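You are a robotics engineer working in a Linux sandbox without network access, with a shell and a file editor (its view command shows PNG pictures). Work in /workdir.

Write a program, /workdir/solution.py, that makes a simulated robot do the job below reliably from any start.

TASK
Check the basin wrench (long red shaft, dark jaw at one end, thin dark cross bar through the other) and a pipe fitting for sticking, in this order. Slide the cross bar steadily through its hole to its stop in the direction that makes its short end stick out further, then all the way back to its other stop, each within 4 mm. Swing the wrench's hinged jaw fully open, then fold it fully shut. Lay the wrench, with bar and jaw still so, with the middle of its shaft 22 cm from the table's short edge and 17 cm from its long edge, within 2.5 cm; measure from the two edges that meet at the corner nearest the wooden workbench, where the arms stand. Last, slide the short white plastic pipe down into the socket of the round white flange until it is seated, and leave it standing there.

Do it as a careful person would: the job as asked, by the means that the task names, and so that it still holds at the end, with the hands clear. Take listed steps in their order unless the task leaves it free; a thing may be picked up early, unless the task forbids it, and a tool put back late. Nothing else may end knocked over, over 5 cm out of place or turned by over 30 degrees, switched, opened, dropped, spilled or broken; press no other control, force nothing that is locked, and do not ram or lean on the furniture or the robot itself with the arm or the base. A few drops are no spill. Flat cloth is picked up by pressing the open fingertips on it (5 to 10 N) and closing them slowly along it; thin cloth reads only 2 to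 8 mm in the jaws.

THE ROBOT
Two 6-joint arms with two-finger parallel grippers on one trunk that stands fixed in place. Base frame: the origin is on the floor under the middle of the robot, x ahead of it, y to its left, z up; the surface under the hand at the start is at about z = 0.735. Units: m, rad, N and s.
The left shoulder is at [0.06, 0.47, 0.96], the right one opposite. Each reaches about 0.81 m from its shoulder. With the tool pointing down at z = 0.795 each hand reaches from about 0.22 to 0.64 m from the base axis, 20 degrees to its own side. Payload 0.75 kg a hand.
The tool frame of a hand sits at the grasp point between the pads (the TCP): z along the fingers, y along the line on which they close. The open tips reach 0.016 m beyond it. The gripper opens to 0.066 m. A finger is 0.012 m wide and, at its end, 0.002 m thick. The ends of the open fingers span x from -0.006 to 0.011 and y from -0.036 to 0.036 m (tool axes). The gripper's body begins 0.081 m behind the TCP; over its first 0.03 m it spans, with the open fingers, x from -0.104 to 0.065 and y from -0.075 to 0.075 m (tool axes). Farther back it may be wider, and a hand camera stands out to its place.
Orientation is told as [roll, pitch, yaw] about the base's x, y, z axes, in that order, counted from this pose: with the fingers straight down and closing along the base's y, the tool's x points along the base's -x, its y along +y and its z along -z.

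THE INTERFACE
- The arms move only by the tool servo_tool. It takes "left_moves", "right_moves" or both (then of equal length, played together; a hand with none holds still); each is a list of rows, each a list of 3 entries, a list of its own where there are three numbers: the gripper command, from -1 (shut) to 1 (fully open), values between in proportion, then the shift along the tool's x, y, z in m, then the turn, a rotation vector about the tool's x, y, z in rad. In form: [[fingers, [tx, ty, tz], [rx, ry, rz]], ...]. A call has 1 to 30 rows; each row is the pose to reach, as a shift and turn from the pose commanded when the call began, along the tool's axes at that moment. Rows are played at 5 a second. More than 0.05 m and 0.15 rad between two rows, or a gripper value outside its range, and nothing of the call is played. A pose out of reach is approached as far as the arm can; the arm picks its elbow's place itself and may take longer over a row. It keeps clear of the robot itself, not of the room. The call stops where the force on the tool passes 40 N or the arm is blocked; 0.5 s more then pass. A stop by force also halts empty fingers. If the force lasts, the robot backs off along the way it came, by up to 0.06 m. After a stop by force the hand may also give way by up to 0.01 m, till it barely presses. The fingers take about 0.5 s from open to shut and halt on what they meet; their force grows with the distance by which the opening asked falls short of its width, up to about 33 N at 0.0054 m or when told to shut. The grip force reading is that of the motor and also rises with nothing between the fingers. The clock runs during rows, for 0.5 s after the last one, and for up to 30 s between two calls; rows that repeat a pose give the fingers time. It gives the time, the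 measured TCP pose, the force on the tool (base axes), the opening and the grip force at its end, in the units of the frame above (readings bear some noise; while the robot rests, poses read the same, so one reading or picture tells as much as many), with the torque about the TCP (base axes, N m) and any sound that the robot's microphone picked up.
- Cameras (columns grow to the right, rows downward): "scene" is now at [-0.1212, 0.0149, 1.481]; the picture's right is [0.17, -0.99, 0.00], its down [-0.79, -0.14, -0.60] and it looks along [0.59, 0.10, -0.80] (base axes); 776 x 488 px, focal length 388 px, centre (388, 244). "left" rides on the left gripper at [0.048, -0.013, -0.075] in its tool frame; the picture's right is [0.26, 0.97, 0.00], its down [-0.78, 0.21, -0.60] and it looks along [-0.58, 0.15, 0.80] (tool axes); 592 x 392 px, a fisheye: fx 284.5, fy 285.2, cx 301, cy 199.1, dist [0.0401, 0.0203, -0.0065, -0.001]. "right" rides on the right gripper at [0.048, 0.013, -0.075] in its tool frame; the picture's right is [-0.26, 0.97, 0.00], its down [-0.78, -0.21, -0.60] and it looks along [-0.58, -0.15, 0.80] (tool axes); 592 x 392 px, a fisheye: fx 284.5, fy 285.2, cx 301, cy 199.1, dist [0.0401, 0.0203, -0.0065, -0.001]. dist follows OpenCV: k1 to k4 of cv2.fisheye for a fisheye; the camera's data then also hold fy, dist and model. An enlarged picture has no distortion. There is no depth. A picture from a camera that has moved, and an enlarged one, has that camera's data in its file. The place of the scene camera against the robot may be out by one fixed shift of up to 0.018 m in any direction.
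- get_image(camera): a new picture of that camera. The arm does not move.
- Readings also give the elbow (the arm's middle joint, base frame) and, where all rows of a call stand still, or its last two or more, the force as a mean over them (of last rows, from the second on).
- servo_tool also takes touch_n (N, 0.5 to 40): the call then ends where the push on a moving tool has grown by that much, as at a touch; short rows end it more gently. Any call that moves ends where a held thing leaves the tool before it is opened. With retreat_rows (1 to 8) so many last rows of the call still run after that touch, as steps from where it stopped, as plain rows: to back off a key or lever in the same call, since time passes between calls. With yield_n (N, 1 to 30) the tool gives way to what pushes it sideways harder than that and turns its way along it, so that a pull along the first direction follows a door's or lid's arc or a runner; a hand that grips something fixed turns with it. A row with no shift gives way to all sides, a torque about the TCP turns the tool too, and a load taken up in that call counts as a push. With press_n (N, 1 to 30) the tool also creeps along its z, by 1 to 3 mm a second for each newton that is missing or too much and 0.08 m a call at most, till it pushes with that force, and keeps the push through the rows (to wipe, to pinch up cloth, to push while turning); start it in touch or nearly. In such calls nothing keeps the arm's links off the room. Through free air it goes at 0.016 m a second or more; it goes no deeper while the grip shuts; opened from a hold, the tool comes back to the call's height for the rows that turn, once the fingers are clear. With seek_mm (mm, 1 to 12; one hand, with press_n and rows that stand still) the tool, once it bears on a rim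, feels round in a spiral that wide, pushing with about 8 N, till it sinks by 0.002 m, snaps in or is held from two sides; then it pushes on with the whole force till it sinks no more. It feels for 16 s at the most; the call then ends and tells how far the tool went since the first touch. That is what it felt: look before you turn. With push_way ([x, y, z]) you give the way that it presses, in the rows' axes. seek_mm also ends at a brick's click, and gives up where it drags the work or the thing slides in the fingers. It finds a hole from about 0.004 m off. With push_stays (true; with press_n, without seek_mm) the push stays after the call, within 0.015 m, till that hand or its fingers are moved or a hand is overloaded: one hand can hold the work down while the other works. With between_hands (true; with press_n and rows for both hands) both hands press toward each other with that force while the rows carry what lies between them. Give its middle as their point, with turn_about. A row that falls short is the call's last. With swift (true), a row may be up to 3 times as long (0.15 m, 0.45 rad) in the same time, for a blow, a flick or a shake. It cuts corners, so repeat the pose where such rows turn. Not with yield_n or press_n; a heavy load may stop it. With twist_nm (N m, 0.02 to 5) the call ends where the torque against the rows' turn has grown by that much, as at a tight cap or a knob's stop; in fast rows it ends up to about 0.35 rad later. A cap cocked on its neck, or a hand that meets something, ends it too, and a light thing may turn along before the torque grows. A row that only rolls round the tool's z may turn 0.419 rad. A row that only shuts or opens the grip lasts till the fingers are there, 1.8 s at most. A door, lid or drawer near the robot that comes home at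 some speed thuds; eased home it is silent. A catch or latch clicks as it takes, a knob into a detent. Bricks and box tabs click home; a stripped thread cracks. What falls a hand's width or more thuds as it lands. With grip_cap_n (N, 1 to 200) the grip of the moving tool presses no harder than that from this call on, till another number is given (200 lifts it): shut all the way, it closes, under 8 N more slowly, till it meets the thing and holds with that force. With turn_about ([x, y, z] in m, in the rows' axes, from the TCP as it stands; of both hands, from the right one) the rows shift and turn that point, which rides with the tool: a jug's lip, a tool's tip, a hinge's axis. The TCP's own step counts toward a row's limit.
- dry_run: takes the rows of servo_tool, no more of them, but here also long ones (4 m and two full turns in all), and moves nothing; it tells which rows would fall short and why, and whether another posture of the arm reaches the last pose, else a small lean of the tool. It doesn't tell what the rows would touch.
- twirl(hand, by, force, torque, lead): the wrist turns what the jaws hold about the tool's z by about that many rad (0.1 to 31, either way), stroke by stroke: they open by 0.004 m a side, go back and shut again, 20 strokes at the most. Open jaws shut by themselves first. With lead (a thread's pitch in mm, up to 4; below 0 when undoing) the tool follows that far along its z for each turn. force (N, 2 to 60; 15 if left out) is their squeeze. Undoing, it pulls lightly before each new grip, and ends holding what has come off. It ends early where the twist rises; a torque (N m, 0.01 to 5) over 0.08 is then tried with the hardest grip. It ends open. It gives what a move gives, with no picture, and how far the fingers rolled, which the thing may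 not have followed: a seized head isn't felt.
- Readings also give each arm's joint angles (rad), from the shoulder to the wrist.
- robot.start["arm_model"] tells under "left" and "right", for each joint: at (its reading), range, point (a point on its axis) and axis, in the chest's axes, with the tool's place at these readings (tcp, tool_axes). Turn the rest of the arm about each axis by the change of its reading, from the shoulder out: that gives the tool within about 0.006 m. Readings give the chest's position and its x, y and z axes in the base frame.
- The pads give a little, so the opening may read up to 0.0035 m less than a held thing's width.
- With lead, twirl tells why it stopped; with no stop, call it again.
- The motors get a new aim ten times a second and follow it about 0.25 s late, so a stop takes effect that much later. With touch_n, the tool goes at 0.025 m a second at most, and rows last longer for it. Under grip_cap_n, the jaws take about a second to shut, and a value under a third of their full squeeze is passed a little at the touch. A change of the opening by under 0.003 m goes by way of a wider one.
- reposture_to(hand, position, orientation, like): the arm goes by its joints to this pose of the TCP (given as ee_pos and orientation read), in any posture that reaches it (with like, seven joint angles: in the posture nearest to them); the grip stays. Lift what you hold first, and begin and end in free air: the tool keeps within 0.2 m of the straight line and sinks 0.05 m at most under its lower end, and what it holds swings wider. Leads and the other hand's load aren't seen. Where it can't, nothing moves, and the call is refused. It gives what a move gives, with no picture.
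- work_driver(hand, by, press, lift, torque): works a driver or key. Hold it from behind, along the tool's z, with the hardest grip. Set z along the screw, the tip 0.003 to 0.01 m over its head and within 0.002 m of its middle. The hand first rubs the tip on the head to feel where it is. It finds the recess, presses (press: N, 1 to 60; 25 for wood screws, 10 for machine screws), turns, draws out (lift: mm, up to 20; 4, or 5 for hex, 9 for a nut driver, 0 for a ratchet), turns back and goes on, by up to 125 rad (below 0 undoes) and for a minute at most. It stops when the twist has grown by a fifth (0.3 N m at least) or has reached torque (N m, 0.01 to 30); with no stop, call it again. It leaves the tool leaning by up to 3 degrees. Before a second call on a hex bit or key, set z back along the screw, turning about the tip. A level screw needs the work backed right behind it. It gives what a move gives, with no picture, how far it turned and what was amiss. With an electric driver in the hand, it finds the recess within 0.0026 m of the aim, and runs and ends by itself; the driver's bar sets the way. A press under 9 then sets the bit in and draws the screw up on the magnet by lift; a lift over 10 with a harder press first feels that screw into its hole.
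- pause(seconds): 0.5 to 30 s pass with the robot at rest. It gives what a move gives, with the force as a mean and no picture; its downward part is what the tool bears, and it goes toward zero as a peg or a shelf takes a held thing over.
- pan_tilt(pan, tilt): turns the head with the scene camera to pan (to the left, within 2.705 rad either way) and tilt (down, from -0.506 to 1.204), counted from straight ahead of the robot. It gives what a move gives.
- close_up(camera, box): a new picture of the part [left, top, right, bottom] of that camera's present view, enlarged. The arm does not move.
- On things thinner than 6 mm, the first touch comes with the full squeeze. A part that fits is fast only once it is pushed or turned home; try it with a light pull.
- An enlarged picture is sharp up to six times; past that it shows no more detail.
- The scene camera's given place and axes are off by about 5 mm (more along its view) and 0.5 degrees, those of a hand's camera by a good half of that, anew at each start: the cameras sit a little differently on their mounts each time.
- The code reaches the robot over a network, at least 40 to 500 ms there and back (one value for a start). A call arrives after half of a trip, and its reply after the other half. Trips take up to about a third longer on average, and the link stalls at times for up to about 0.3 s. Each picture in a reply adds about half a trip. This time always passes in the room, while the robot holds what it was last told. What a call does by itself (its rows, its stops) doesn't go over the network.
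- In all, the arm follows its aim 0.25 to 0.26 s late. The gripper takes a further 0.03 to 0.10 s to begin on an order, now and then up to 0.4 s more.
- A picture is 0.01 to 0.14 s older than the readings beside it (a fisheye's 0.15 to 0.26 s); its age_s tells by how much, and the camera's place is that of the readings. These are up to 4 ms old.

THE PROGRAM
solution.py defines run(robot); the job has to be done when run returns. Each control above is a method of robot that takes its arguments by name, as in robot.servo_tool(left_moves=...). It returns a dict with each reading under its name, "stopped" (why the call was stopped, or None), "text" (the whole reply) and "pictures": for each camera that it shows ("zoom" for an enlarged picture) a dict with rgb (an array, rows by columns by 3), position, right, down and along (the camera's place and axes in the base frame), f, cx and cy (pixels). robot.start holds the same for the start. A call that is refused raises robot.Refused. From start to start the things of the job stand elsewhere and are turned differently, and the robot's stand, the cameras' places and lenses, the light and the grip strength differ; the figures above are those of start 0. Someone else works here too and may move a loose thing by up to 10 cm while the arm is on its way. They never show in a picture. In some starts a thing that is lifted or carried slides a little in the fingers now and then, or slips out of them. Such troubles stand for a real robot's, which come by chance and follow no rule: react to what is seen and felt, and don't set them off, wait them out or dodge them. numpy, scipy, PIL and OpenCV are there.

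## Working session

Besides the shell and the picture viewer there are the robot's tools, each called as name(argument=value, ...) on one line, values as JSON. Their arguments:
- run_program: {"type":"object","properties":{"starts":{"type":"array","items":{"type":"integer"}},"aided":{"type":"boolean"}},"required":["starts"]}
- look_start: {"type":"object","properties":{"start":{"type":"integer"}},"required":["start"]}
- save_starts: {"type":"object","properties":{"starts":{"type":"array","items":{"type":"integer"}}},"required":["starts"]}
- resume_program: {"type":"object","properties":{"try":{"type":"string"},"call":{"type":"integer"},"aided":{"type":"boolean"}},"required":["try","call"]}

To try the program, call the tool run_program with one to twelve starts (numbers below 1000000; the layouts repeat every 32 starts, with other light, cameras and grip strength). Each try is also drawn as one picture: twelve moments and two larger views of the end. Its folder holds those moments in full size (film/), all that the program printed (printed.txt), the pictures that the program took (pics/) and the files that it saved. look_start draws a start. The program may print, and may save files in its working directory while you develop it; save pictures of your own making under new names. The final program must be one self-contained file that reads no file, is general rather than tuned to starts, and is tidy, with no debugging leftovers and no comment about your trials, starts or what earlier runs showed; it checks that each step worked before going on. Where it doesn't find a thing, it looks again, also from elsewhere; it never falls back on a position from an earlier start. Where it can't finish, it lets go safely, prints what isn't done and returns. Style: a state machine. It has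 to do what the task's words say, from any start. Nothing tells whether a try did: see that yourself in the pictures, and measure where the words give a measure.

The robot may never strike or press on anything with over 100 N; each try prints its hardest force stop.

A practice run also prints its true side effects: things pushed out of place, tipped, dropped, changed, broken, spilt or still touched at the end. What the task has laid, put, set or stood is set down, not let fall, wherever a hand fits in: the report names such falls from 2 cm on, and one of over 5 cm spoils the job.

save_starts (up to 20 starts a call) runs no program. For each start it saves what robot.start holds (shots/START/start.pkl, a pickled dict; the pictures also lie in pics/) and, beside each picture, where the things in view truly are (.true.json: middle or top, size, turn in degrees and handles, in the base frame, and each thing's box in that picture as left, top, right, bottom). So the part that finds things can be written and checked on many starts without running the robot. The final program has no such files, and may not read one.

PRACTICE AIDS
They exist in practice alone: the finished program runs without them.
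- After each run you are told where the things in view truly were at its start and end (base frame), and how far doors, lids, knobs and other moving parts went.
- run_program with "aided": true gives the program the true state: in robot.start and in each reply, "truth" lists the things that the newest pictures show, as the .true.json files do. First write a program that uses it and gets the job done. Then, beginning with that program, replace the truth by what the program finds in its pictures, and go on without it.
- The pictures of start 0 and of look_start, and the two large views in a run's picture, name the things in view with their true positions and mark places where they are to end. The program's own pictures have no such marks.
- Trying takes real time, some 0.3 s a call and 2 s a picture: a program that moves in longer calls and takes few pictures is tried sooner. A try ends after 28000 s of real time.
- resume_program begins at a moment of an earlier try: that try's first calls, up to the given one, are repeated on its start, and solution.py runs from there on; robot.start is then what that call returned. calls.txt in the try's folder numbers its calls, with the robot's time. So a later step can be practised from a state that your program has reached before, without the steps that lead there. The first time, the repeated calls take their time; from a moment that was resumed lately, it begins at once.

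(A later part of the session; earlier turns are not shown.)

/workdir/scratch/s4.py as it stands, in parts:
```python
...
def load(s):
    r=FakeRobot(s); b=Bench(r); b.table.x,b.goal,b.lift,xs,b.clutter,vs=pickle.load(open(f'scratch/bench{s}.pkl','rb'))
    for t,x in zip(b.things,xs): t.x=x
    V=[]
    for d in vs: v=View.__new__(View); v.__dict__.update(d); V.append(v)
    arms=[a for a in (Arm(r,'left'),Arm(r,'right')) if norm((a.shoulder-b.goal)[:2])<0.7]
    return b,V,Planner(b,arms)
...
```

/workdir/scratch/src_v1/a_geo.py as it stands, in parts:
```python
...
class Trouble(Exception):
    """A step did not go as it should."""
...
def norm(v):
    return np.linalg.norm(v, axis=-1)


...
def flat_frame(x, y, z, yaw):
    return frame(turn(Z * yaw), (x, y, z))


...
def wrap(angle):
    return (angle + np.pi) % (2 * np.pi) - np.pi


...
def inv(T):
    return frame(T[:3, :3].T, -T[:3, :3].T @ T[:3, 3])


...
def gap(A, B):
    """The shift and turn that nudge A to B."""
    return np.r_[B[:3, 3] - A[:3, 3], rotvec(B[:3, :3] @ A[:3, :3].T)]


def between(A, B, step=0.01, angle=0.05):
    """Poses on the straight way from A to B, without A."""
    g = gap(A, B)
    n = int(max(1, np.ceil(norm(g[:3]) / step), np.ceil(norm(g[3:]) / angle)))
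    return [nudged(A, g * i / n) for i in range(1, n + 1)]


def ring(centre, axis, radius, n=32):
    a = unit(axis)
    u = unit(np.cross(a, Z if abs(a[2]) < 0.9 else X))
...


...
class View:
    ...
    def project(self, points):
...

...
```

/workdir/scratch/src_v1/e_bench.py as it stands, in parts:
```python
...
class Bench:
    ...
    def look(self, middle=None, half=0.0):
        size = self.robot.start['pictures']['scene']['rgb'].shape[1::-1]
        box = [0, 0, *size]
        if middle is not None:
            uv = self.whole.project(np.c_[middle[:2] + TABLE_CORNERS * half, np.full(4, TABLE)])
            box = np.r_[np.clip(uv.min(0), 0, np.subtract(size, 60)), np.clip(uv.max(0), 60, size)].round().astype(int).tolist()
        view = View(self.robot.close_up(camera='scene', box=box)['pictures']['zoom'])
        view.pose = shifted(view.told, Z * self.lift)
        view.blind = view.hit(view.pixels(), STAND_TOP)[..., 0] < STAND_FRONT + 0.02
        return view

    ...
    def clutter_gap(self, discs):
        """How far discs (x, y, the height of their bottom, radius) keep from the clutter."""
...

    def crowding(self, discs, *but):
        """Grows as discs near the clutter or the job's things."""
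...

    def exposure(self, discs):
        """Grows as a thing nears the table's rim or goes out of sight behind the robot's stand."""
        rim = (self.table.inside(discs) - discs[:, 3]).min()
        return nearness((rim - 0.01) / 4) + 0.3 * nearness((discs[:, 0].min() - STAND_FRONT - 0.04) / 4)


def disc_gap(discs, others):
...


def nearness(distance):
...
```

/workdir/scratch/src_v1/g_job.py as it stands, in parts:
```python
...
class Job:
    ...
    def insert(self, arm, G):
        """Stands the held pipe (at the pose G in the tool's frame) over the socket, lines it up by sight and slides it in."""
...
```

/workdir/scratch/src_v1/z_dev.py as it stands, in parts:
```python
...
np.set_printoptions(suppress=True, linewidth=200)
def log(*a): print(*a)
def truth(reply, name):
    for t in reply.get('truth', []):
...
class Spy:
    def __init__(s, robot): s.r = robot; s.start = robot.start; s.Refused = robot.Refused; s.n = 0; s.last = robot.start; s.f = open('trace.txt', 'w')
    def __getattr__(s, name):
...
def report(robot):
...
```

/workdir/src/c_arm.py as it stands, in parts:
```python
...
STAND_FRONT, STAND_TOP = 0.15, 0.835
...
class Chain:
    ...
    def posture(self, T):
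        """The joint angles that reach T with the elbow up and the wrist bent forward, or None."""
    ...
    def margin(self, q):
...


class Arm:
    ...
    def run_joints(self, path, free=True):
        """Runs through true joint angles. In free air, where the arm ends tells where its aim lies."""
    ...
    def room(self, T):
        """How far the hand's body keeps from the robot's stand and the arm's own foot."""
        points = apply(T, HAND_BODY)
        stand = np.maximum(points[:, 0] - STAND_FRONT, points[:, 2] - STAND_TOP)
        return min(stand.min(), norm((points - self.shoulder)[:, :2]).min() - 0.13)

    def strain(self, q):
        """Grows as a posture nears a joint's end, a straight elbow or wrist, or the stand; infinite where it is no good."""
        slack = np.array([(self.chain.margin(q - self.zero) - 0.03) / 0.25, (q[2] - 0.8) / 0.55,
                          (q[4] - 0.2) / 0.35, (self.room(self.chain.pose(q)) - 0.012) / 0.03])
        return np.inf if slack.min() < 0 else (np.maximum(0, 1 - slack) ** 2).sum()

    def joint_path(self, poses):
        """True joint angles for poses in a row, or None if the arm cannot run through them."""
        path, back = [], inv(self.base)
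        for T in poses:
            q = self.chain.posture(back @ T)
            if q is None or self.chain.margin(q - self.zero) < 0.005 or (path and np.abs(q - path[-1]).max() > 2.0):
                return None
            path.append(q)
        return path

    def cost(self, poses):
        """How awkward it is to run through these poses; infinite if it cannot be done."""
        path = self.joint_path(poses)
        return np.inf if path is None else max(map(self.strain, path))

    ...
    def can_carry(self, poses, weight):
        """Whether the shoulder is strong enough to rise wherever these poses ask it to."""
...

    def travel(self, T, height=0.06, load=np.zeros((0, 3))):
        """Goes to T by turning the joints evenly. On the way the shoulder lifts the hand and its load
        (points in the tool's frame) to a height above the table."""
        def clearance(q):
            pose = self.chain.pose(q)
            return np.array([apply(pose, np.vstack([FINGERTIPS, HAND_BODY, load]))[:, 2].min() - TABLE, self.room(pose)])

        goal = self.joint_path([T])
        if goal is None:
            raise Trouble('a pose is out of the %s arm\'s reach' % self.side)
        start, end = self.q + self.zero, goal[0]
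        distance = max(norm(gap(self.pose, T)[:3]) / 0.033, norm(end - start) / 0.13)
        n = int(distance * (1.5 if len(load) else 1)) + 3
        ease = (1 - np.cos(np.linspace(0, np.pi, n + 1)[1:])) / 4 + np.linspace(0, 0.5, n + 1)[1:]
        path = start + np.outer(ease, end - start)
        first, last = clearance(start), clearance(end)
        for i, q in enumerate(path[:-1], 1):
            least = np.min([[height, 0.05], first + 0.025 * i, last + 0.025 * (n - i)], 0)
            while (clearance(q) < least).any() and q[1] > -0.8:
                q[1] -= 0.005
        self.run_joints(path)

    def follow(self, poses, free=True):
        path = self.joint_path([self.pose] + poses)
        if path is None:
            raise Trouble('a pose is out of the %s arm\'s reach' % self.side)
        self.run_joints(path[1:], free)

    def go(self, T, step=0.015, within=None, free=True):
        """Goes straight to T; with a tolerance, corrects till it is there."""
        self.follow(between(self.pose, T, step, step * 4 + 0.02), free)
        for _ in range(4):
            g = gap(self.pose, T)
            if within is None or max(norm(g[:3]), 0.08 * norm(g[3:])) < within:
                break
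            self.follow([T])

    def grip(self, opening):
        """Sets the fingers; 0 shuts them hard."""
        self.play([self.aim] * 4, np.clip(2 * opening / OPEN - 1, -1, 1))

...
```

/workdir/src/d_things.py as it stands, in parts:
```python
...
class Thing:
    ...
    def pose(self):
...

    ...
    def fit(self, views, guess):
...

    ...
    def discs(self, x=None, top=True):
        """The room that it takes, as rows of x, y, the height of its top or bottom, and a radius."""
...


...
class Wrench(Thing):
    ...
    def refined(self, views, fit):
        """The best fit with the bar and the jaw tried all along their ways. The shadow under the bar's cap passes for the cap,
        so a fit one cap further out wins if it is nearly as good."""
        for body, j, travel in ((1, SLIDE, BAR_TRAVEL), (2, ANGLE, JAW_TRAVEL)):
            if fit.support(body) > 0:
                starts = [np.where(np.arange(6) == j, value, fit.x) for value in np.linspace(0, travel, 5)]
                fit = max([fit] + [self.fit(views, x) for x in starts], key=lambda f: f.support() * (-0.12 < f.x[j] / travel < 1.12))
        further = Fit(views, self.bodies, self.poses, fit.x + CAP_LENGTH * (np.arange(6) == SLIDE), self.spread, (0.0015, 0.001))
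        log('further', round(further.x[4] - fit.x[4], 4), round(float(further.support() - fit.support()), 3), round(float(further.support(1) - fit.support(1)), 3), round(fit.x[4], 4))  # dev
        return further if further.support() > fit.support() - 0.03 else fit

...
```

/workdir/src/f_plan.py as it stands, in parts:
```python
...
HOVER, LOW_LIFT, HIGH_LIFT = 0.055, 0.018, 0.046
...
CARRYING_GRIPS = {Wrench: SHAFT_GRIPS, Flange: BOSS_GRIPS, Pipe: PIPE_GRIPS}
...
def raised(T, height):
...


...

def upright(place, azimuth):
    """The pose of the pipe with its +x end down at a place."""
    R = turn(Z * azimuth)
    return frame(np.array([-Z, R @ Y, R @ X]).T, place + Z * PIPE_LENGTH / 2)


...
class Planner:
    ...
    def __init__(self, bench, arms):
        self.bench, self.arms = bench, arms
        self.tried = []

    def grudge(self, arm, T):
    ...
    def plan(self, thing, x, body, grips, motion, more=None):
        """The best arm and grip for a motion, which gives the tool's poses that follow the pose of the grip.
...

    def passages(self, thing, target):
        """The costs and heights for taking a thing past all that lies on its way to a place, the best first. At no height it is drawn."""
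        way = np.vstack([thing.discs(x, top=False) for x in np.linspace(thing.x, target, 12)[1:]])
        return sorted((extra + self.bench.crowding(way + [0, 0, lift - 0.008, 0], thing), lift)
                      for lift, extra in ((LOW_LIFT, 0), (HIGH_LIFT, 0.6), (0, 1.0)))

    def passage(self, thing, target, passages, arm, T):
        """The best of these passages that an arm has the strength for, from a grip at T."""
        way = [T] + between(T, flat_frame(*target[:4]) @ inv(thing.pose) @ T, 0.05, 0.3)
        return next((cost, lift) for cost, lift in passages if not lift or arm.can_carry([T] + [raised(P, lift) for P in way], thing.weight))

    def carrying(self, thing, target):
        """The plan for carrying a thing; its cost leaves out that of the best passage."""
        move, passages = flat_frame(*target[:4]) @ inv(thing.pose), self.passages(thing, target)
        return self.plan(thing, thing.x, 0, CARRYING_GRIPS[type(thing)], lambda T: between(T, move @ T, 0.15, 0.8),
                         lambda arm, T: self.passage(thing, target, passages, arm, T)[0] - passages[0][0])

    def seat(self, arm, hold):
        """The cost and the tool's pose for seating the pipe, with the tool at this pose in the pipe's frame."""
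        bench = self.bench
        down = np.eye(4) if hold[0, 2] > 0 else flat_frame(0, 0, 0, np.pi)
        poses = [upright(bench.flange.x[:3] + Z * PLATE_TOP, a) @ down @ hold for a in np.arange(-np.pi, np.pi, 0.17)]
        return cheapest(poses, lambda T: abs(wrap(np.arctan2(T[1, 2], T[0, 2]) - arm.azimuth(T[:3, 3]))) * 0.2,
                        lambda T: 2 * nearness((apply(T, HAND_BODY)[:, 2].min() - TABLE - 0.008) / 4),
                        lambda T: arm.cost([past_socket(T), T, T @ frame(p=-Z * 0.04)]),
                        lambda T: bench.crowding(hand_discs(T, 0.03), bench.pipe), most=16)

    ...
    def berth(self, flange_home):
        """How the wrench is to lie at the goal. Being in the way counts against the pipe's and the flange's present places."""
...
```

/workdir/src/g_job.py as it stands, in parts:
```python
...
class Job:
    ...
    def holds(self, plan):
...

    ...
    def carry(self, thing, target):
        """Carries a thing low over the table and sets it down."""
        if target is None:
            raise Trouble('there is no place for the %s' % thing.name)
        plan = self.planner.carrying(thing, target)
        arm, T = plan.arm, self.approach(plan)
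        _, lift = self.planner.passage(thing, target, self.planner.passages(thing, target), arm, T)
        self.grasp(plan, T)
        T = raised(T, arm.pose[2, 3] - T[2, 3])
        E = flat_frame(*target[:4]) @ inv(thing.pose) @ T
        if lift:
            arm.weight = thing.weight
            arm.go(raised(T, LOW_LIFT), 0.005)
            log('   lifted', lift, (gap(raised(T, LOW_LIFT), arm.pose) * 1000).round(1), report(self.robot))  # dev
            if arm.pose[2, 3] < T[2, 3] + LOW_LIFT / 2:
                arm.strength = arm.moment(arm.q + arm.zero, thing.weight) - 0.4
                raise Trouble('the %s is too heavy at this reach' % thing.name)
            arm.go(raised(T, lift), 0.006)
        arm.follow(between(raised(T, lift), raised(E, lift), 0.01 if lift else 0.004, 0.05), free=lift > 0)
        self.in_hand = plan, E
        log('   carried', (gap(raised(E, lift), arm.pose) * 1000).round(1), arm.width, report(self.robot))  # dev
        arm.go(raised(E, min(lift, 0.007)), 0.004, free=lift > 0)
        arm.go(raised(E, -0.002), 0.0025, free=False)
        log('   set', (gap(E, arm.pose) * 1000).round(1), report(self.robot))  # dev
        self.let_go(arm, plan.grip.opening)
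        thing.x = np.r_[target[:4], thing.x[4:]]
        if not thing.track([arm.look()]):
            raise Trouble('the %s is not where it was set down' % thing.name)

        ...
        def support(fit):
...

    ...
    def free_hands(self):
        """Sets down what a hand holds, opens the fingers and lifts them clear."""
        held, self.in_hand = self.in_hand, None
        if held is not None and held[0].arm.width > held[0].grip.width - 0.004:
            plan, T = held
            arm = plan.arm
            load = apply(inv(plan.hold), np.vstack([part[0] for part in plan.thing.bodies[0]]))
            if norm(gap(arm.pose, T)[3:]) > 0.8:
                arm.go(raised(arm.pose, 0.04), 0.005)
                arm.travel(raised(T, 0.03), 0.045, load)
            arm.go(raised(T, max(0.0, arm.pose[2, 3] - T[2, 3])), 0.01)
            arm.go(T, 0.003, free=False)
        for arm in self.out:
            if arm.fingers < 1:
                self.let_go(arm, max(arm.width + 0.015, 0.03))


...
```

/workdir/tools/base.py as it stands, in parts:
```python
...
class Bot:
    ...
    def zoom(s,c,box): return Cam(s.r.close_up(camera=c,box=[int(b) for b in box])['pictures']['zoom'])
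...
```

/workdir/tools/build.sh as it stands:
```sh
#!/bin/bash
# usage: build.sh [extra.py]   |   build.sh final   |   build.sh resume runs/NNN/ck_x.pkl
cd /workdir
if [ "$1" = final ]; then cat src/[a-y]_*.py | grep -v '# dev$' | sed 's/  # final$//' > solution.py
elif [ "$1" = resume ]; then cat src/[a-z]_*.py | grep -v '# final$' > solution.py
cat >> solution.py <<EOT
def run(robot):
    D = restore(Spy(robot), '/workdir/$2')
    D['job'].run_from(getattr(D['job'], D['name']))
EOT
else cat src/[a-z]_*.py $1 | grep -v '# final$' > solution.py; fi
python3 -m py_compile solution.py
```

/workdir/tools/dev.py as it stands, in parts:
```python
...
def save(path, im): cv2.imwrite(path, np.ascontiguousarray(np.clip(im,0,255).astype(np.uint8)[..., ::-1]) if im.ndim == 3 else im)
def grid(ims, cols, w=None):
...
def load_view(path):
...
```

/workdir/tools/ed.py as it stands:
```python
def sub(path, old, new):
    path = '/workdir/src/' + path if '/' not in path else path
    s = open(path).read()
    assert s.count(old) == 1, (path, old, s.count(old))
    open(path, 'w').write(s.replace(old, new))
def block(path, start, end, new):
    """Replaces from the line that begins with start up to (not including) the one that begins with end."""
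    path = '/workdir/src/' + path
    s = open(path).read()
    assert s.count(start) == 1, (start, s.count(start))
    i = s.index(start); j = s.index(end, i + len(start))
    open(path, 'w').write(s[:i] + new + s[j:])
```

View /workdir/scratch/o.png

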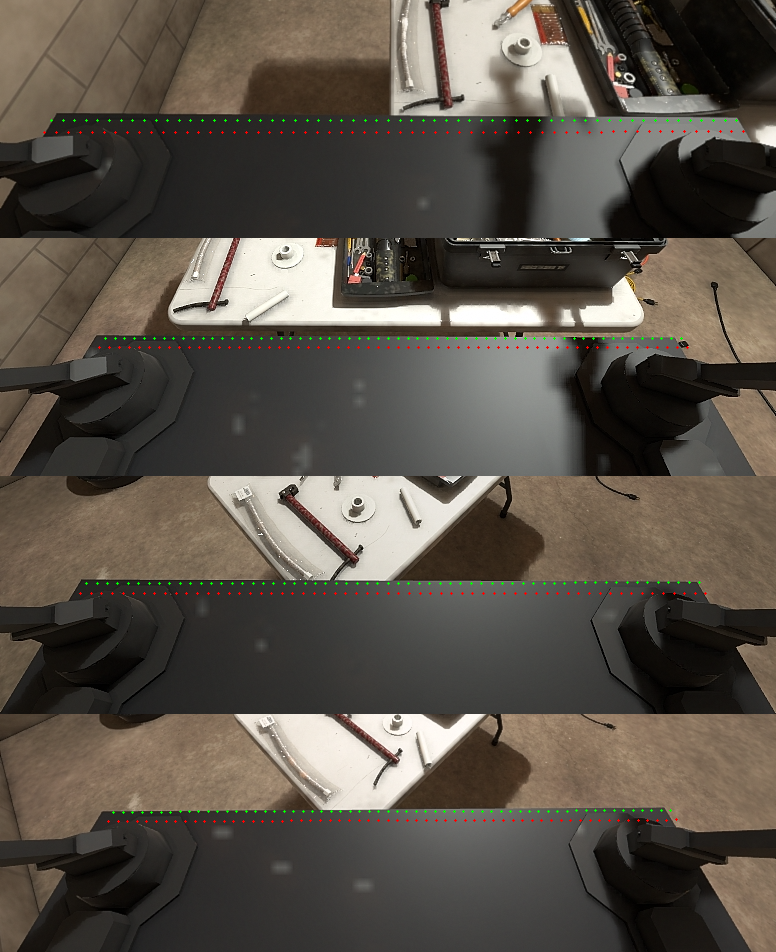

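```bash
cd /workdir && cat > scratch/s1.py <<'EOF'
import sys; sys.path.insert(0,'tools')
from dev import *
ims=[]
for run in ('031_start28','030_start18'):
    v=load_view(sorted(glob.glob(f'runs/{run}/pics/*zoom.png'))[0])
    im=cv2.resize(((v.rgb/255.)**0.55*255).astype(np.uint8),None,fx=3,fy=3,interpolation=cv2.INTER_CUBIC)
    for z,c in ((0.835,(0,255,0)),(0.885,(255,0,0))):
        for s in (-1,1):
            for p in list(ring([0.06,s*0.47,z],Z,0.10,48))+[[0.06,s*0.47,z]]:
                cv2.circle(im,((v.project(p)+0.5)*3).round().astype(int).tolist(),2,c,-1)
    ims+= [im[990:,:640],im[990:,-640:]]
save('scratch/o.png',grid(ims,2))
EOF
python3 scratch/s1.py; grep -rn "0\.835" scratch/src_v1 | head; python3 - <<'EOF'
import pickle,glob
s=pickle.load(open(sorted(glob.glob('/workdir/shots/*/start.pkl'))[0],'rb'))
print(s['arm_model']['left']['point'], s['chest position'])
EOF
```

```text
scratch/src_v1/c_arm.py:12:STAND_FRONT, STAND_TOP = 0.15, 0.835
[[0.06, 0.47, -0.048], [0.06, 0.47, 0.0], [0.06, 0.47, 0.0], [0.1492, 0.3909, 0.2817], [0.2978, 0.2592, 0.2582], [0.3721, 0.1933, 0.2465], [0.3711, 0.1942, 0.1417]] [0.0001, -0.0001, 0.96]
```

View /workdir/scratch/o.png

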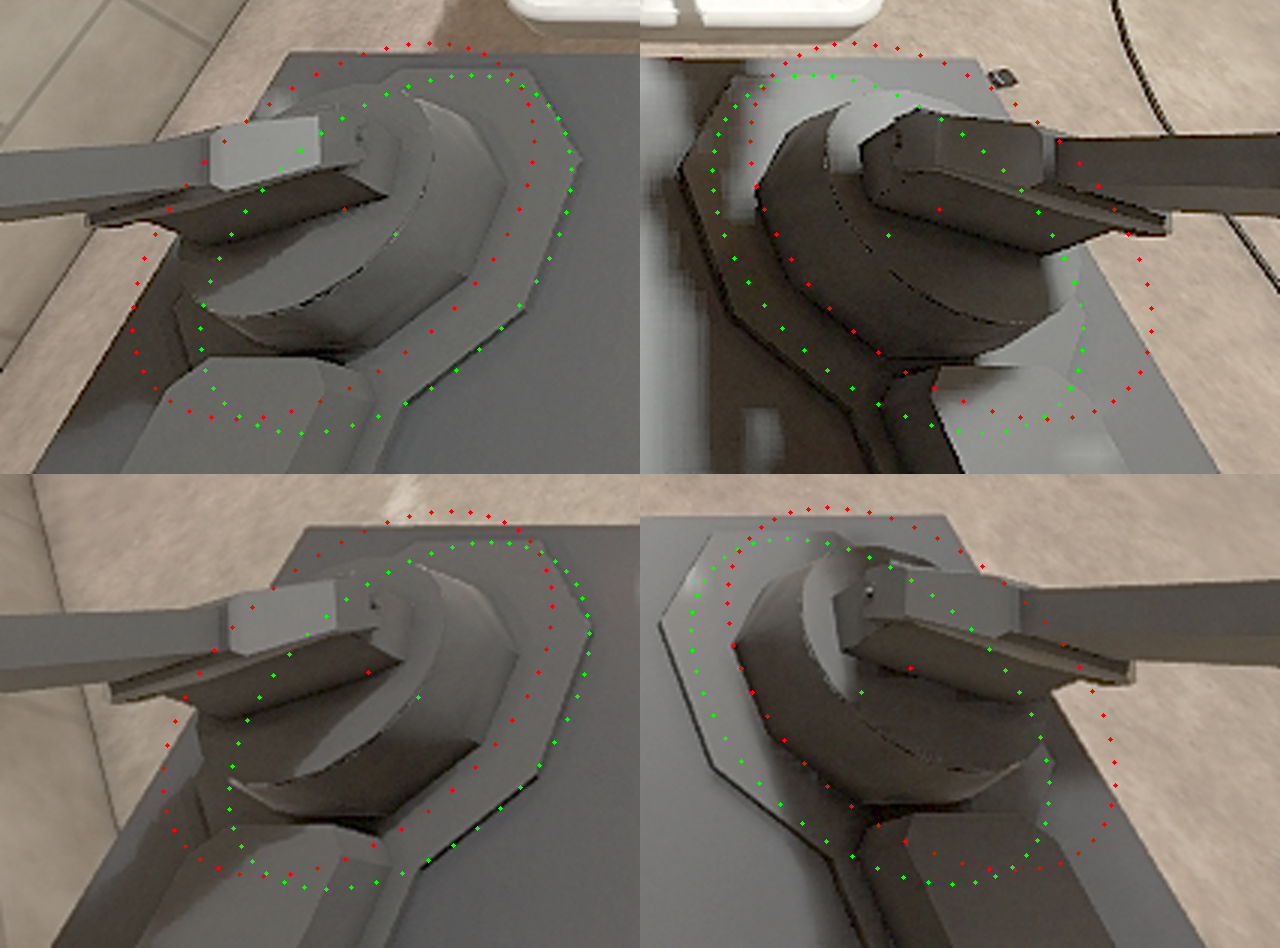

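```bash
cd /workdir && python3 - <<'EOF'
import sys; sys.path.insert(0,'tools')
from ed import *
sub('d_things.py','fit.support() - 0.03 else fit','fit.support() - 0.045 else fit')
sub('d_things.py','''        log('further', round(further.x[4] - fit.x[4], 4), round(float(further.support() - fit.support()), 3), round(float(further.support(1) - fit.support(1)), 3), round(fit.x[4], 4))  # dev
''','')
sub('c_arm.py','STAND_FRONT, STAND_TOP = 0.15, 0.835','STAND_FRONT, STAND_TOP = 0.17, 0.835')
sub('c_arm.py','(self.room(self.chain.pose(q)) - 0.012) / 0.03])','(self.room(self.chain.pose(q)) - 0.003) / 0.02])')
sub('c_arm.py','norm((points - self.shoulder)[:, :2]).min() - 0.13)','norm((points - self.shoulder)[:, :2]).min() - 0.14)')
sub('c_arm.py','least = np.min([[height, 0.05], first','least = np.min([[height, 0.035], first')
sub('e_bench.py','< STAND_FRONT + 0.02','< STAND_FRONT + 0.005')
sub('e_bench.py','STAND_FRONT - 0.04) / 4)','STAND_FRONT - 0.02) / 4)')
block('c_arm.py','    def joint_path(self, poses):','    def cost(self, poses):','''    def joint_path(self, poses, start=None):
        """True joint angles for poses in a row, or None if the arm cannot run through them. A joint may fall a little short at its end."""
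        path, back, last = [], inv(self.base), start
        for T in poses:
            q = self.chain.posture(back @ T)
            if q is None:
                return None
            near = self.zero if last is None else last
            q = near + wrap(q - near)
            if self.chain.margin(q - self.zero) < -0.06 or (last is not None and np.abs(q - last).max() > 2.0):
                return None
            last = np.clip(q - self.zero, *(self.chain.range + [0.01, -0.01]).T) + self.zero
            path.append(last)
        return path

''')
sub('c_arm.py','''        path = self.joint_path([self.pose] + poses)
        if path is None:
            raise Trouble('a pose is out of the %s arm\\'s reach' % self.side)
        self.run_joints(path[1:], free)
''','''        path = self.joint_path(poses, self.q + self.zero)
        if path is None:
            raise Trouble('a pose is out of the %s arm\\'s reach' % self.side)
        self.run_joints(path, free)
''')
block('c_arm.py','    def go(self, T, step','    def grip(self','''    def go(self, T, step=0.015, free=True):
        self.follow(between(self.pose, T, step, step * 4 + 0.02), free)

''')
sub('f_plan.py','''        return sorted((extra + self.bench.crowding(way + [0, 0, lift - 0.008, 0], thing), lift)
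                      for lift, extra in ((LOW_LIFT, 0), (HIGH_LIFT, 0.6), (0, 1.0)))
''','''        stand = nearness(((way[:, 0] - way[:, 3]).min() - STAND_FRONT) / 2)
        return sorted((extra + self.bench.crowding(way + [0, 0, lift - 0.008, 0], thing) + self.blocked.count((thing, lift)), lift)
                      for lift, extra in ((LOW_LIFT, 0.2 * stand), (HIGH_LIFT, 0.6 + 2 * stand), (0, 1.0)))
''')
sub('f_plan.py','''        self.tried = []
''','''        self.tried, self.blocked = [], []
''')
sub('g_job.py','''        self.in_hand = plan, E
        log('   carried', (gap(raised(E, lift), arm.pose) * 1000).round(1), arm.width, report(self.robot))  # dev
''','''        log('   carried', (gap(raised(E, lift), arm.pose) * 1000).round(1), arm.width, report(self.robot))  # dev
        if norm(gap(raised(E, lift), arm.pose)[:2]) > 0.012 or not self.holds(plan):
            self.planner.blocked.append((thing, lift))
            raise Trouble('the %s caught on something' % thing.name)
        self.in_hand = plan, E
''')
EOF
grep -n "within" src/*.py; grep -h "carried" runs/02[6-9]*/printed.txt runs/03*/printed.txt | cut -c1-90; cat scratch/pl*.py 2>/dev/null | head -30; ls scratch
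```

```text
src/d_things.py:79:        """Rough places within a square where a picture looks like the thing, the best first, each with its likeness."""
src/d_things.py:283:        """How far points lie within its edges."""
src/g_job.py:263:        """Looks for a thing with the hands' cameras, all over the table within reach, the nearest places first."""
   carried [-0.   1.4 -5.5  3.   2.3  2.6] 0.0167 W 415,47,758 y58 t0 | 0.0002 | -0.0 | P 
   carried [-0.3  1.6 -2.7  3.5  4.3 -0.4] 0.0316 W 412,152,745 y49 t0 | 0.0 | 0.0 | P 429
   carried [ 0.3  0.1 -3.2  1.1  1.5  6.1] 0.0166 W 415,41,758 y117 t8 | 0.0005 | 0.0 | P 
   carried [ 0.8 -0.5 -1.2 -0.9  4.8  3. ] 0.0319 W 351,163,745 y46 t0 | 0.0 | 0.0 | P 358
   carried [-1.9  1.5 -3.7  9.9  5.5 -2.9] 0.017 W 372,80,788 y57 t1 | 0.0 | 0.0 | P 358,-
   carried [ 2.2 -0.9 -0.5  0.9 -2.  -8. ] 0.0169 W 399,100,745 y60 t0 | 0.0005 | 0.8 | P 
   carried [-1.6  2.  -0.8  4.1  4.1 -1.6] 0.0168 W 414,43,762 y59 t1 | 0.0004 | 0.0 | P 3
   carried [ 0.9  0.7  0.3 -0.9  0.2 -3.6] 0.0322 W 323,65,745 y46 t0 | -0.0 | -0.0 | P 52
   carried [-0.5  0.7 -4.9  2.9  3.5  0.9] 0.0168 W 413,40,785 y12 t10 | 0.0 | -0.0 | P 52
   carried [-0.7  1.7 -2.5  3.6  2.7  3.1] 0.0319 W 368,163,745 y52 t0 | 0.0 | 0.0 | P 423
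   carried [-0.9  1.3 -4.4  5.2  8.5 -0.7] 0.0166 W 377,76,786 y63 t1 | 0.0 | -0.0 | P 423
   carried [ 0.5 -1.4 -1.2 -1.9 -2.   2.9] 0.0172 W 434,346,761 y0 t0 | 0.0003 | 0.0 | P 2
   carried [ 0.9  0.8  0.4  2.5 -6.8  2.8] 0.0203 W 372,-111,745 y1 t0 | 0.0002 | -0.0 | P
   carried [  11.     4.7    9.4   35.   -30.8 -118.7] 0.0289 W 346,-207,800 y29 t4 | 0.00
   carried [ 0.4 -0.4 -0.4 -1.1  0.2  0.5] 0.0166 W 328,-211,763 y69 t0 | 0.0 | 0.0 | P 31
   carried [ 0.3  1.6 -0.8  2.   2.4  4. ] 0.032 W 354,63,745 y46 t0 | 0.0 | 0.0 | P 412,-
   carried [-0.2  1.4 -2.6  0.7 -1.2  4.2] 0.0168 W 414,42,761 y57 t1 | 0.0 | 0.0 | P 412,
008_start28.png
008_start28_ba.pkl
008_start28_fit.pkl
008_start4.png
008_start4_ba.pkl
008_start4_fit.pkl
008_start5_ba.pkl
a.png
a3.py
b.png
b1.py
b2.py
b3.py
b4.py
ba.py
bench33.pkl
bench37.pkl
bench42.pkl
bench50.pkl
bench54.pkl
bench60.pkl
c1.py
common.py
e1.py
e10.py
e2.py
e2.tmpl
e3.py
e4.py
e5.py
e6.py
e7.py
e8.py
e9.py
f1.py
f2.py
fr.py
g1.py
g2.py
g3.py
g4.py
h1.py
id.py
id2.py
m0.png
m1.png
m1.py
m2.png
m2.py
m3.png
m3.py
m4.py
m5.py
m6.py
m7.py
m8.py
o.png
o1.py
o1.txt
o2.txt
o28.txt
o4.txt
o5.txt
p1.py
p2.py
p3.py
r1.py
s1.py
s2.py
s3.py
s4.py
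src_old
src_v1
t1.py
t2.py
t3.py
tz.py
v1.py
v10.py
v11.py
v2.py
v3.py
v4.py
v5.py
v6.py
v7.py
v8.py
v9.py
w1.py
w2.py
```

```bash
cd /workdir && python3 - <<'EOF'
import sys; sys.path.insert(0,'tools')
from ed import *
sub('g_job.py','''            if norm(gap(arm.pose, T)[3:]) > 0.8:
''','''            if (arm.pose @ inv(plan.hold))[2, 2] < 0.8:
''')
EOF
cat > scratch/k1.py <<'EOF'
import sys; sys.path.insert(0,'tools')
import dev
from dev import *
def load(path):
    class R: pass
    class U(pickle.Unpickler):
        def persistent_load(s,p): return R if p=='robot' else dev.__dict__[p[2:]]
    D=U(open(glob.glob(path)[0],'rb')).load(); job=D['job']
    if not hasattr(job.planner,'blocked'): job.planner.blocked=[]
    return job
if __name__=='__main__':
    job=load(sys.argv[1]); p=job.planner
    t=time.time(); c,b=p.berth(job.flange_home); print(c,(b[:2]-job.bench.goal[:2])*1000,np.degrees(b[3]),p.passages(job.wrench,b),time.time()-t)
    for yaw in np.arange(-1.2,1.3,0.2):
        x=np.r_[job.bench.goal[:2],job.wrench.x[2],job.wrench.x[3]+yaw,job.wrench.x[4:]]; d=job.wrench.discs(x,top=False)
        print(round(np.degrees(x[3])),'clut %.1f exp %.1f flange %.1f pipe %.1f'%(job.bench.clutter_gap(d)*1000,job.bench.exposure(d),disc_gap(d,job.flange.discs())*1000,disc_gap(d,job.pipe.discs())*1000),[(round(float(a),2),b) for a,b in p.passages(job.wrench,x)])
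EOF
python3 scratch/k1.py 'runs/031_start5/ck_083*'
```

```text
2.5963613909571093 [-4.  4.] -68.96786365834727 [(0.6, 0.046), (np.float64(26.810305639821312), 0.018), (np.float64(29.03252829759207), 0)] 1.1600396633148193
-69 clut -2.6 exp 0.0 flange -6.1 pipe 36.4 [(0.6, 0.046), (27.9, 0.018), (31.65, 0)]
-58 clut -1.0 exp 0.0 flange -22.8 pipe 61.8 [(0.6, 0.046), (27.9, 0.018), (31.34, 0)]
-46 clut -5.0 exp 0.0 flange -6.8 pipe 86.4 [(0.6, 0.046), (10.68, 0.018), (20.79, 0)]
-35 clut -9.0 exp 0.0 flange -6.0 pipe 97.6 [(0.6, 0.046), (6.24, 0.018), (19.21, 0)]
-23 clut -16.6 exp 0.0 flange -0.8 pipe 104.1 [(0.6, 0.046), (6.24, 0.018), (9.36, 0)]
-12 clut -15.4 exp 0.1 flange 14.0 pipe 100.0 [(0.6, 0.046), (6.12, 0.018), (7.36, 0)]
0 clut -9.0 exp 0.6 flange 26.0 pipe 75.6 [(0.6, 0.046), (4.01, 0.018), (5.01, 0)]
11 clut -13.0 exp 2.4 flange 34.9 pipe 52.4 [(2.78, 0.046), (5.23, 0.018), (6.01, 0)]
23 clut -17.0 exp 4.2 flange 40.0 pipe 31.8 [(6.89, 0.018), (8.21, 0.046), (8.35, 0)]
34 clut -15.0 exp 5.0 flange 41.4 pipe 14.4 [(7.13, 0), (7.17, 0.018), (11.08, 0.046)]
46 clut -13.0 exp 4.4 flange 39.1 pipe 0.7 [(6.62, 0.018), (6.78, 0), (8.97, 0.046)]
57 clut -11.0 exp 2.6 flange 32.8 pipe -13.2 [(4.13, 0.046), (13.68, 0.018), (16.27, 0)]
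69 clut 1.0 exp 0.7 flange 23.3 pipe -16.2 [(1.84, 0.046), (13.45, 0.018), (19.68, 0)]
```

```bash
cd /workdir && python3 - <<'EOF'
import sys; sys.path.insert(0,'tools')
from ed import *
block('f_plan.py','    def passages(self','    def seat(self','''    def passages(self, thing, target):
        """The costs and heights for taking a thing past all that lies on its way to a place, the best first. At no height it is drawn."""
        way = np.vstack([thing.discs(x, top=False) for x in route(thing, target, 11)])
        stand = nearness((stand_gap(way) - 0.004) / 2)
        return sorted((extra + self.bench.crowding(way + [0, 0, lift - 0.008, 0], thing) + self.blocked.count((thing, lift)), lift)
                      for lift, extra in ((LOW_LIFT, 0.2 * stand), (HIGH_LIFT, 0.6 + stand), (0, 1.0)))

    def passage(self, thing, target, passages, arm, T):
        """The best of these passages that an arm has the strength for, from a grip at T."""
        way = [T] + carried(thing, target, T, 0.05, 0.3)
        return next((cost, lift) for cost, lift in passages if not lift or arm.can_carry([T] + [raised(P, lift) for P in way], thing.weight))

    def carrying(self, thing, target):
        """The plan for carrying a thing; its cost leaves out that of the best passage."""
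        passages = self.passages(thing, target)
        return self.plan(thing, thing.x, 0, CARRYING_GRIPS[type(thing)], lambda T: carried(thing, target, T, 0.15, 0.8),
                         lambda arm, T: self.passage(thing, target, passages, arm, T)[0] - passages[0][0])

''')
sub('f_plan.py','''def upright(place, azimuth):''','''def stand_gap(discs):
    return (discs[:, 0] - discs[:, 3]).min() - STAND_FRONT


def route(thing, target, n):
    """A thing's places on its way to a target. The way bows out where it would pass close by the robot's stand."""
    s = np.linspace(0, 1, n + 1)[1:]
    way = thing.x + np.outer(s, target - thing.x)
    if min(thing.x[0], target[0]) - thing.size < STAND_FRONT + 0.03:
        way[:, 0] += np.clip([0.03 - stand_gap(thing.discs(x)) for x in way], 0, 0.15 * np.minimum(s, 1 - s))
    return way


def carried(thing, target, T, step, angle):
    """The tool's poses that take a thing along its route, from a grip at T."""
    n = int(max(norm((target - thing.x)[:2]) / step, abs(target[3] - thing.x[3]) / angle)) + 1
    return [flat_frame(*x[:4]) @ inv(thing.pose) @ T for x in route(thing, target, n)]


def upright(place, azimuth):''')
sub('g_job.py','''        E = flat_frame(*target[:4]) @ inv(thing.pose) @ T
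''','''        way = carried(thing, target, T, 0.01 if lift else 0.004, 0.05)
        E = way[-1]
''')
sub('g_job.py','''arm.follow(between(raised(T, lift), raised(E, lift), 0.01 if lift else 0.004, 0.05), free=lift > 0)''','''arm.follow([raised(P, lift) for P in way], free=lift > 0)''')
EOF
python3 scratch/k1.py 'runs/031_start5/ck_083*'; tools/build.sh
```

```text
2.3268241703910513 [ 0. -4.] 68.54200717305032 [(np.float64(0.6441043666336443), 0.046), (np.float64(13.33304915124051), 0.018), (np.float64(20.060539498978727), 0)] 0.6151518821716309
-69 clut -2.6 exp 0.0 flange -6.1 pipe 36.4 [(0.6, 0.046), (27.9, 0.018), (31.65, 0)]
-58 clut -1.0 exp 0.0 flange -22.8 pipe 61.8 [(0.6, 0.046), (27.9, 0.018), (31.34, 0)]
-46 clut -5.0 exp 0.0 flange -6.8 pipe 86.4 [(0.6, 0.046), (10.68, 0.018), (20.79, 0)]
-35 clut -9.0 exp 0.0 flange -6.0 pipe 97.6 [(0.6, 0.046), (6.24, 0.018), (19.21, 0)]
-23 clut -16.6 exp 0.0 flange -0.8 pipe 104.1 [(0.6, 0.046), (6.24, 0.018), (9.36, 0)]
-12 clut -15.4 exp 0.1 flange 14.0 pipe 100.0 [(0.6, 0.046), (6.12, 0.018), (7.36, 0)]
0 clut -9.0 exp 0.6 flange 26.0 pipe 75.6 [(0.6, 0.046), (4.01, 0.018), (5.01, 0)]
11 clut -13.0 exp 2.4 flange 34.9 pipe 52.4 [(2.5, 0.046), (5.39, 0.018), (6.01, 0)]
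23 clut -17.0 exp 4.2 flange 40.0 pipe 31.8 [(5.81, 0.046), (7.17, 0.018), (8.35, 0)]
34 clut -15.0 exp 5.0 flange 41.4 pipe 14.4 [(7.13, 0), (7.47, 0.046), (7.5, 0.018)]
46 clut -13.0 exp 4.4 flange 39.1 pipe 0.7 [(6.26, 0.046), (6.78, 0), (6.91, 0.018)]
57 clut -11.0 exp 2.6 flange 32.8 pipe -13.2 [(3.05, 0.046), (13.82, 0.018), (16.27, 0)]
69 clut 1.0 exp 0.7 flange 23.3 pipe -16.2 [(0.64, 0.046), (13.34, 0.018), (19.68, 0)]
```

```bash
cd /workdir && python3 - <<'EOF'
import sys; sys.path.insert(0,'tools')
from ed import *
sub('z_dev.py','def log(*a): print(*a)\n','''import builtins
def log(*a):
    if OUT: builtins.print(*a, file=OUT[0], flush=True)
    else: builtins.print(*a)
def print(*a, **kw):
    builtins.print(*a, **kw)
    if OUT: log(*a)
OUT = []
''')
sub('z_dev.py',"s.f = open('trace.txt', 'w')","s.f = open('trace.txt', 'w'); OUT[:] = [open('out.txt', 'w')]")
EOF
cat > tools/sum.sh <<'EOF'
#!/bin/bash
for d in "$@"; do for r in /workdir/runs/$d*; do echo "#### $(basename $r)"; f=$r/out.txt; [ -f $f ] || f=$r/printed.txt; grep -E "^(==|Trouble|plan|room|berth|Not|The job|Traceback|.*Error)" $f | grep -v -E "^== (set_up|calibrate|recover)" | cut -c1-${W:-130}; done; done
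EOF
cat > tools/brief.sh <<'EOF'
#!/bin/bash
for d in "$@"; do for r in /workdir/runs/$d*; do echo -n "$(basename $r): "; grep -E "^(==|Trouble|plan|room|berth|Not|The job|Traceback|.*Error)" $r/out.txt | awk '/^==/{sub("slide_bar_","",$2); printf "%s ",$2;next} /^plan/{for(i=2;i<=NF;i++) if($i=="left"||$i=="right"){printf "(%s %s%s) ",substr($2,1,1),$(i-1),substr($i,1,1)};next} /^(berth|room)/{printf "[%s %s] ",$1,$2;next} {printf "<%s> ",substr($0,1,110)}' | sed 's/set_up calibrate survey//'; echo; done; done
EOF
chmod +x tools/brief.sh; tools/build.sh
```

```text
(no output)
```

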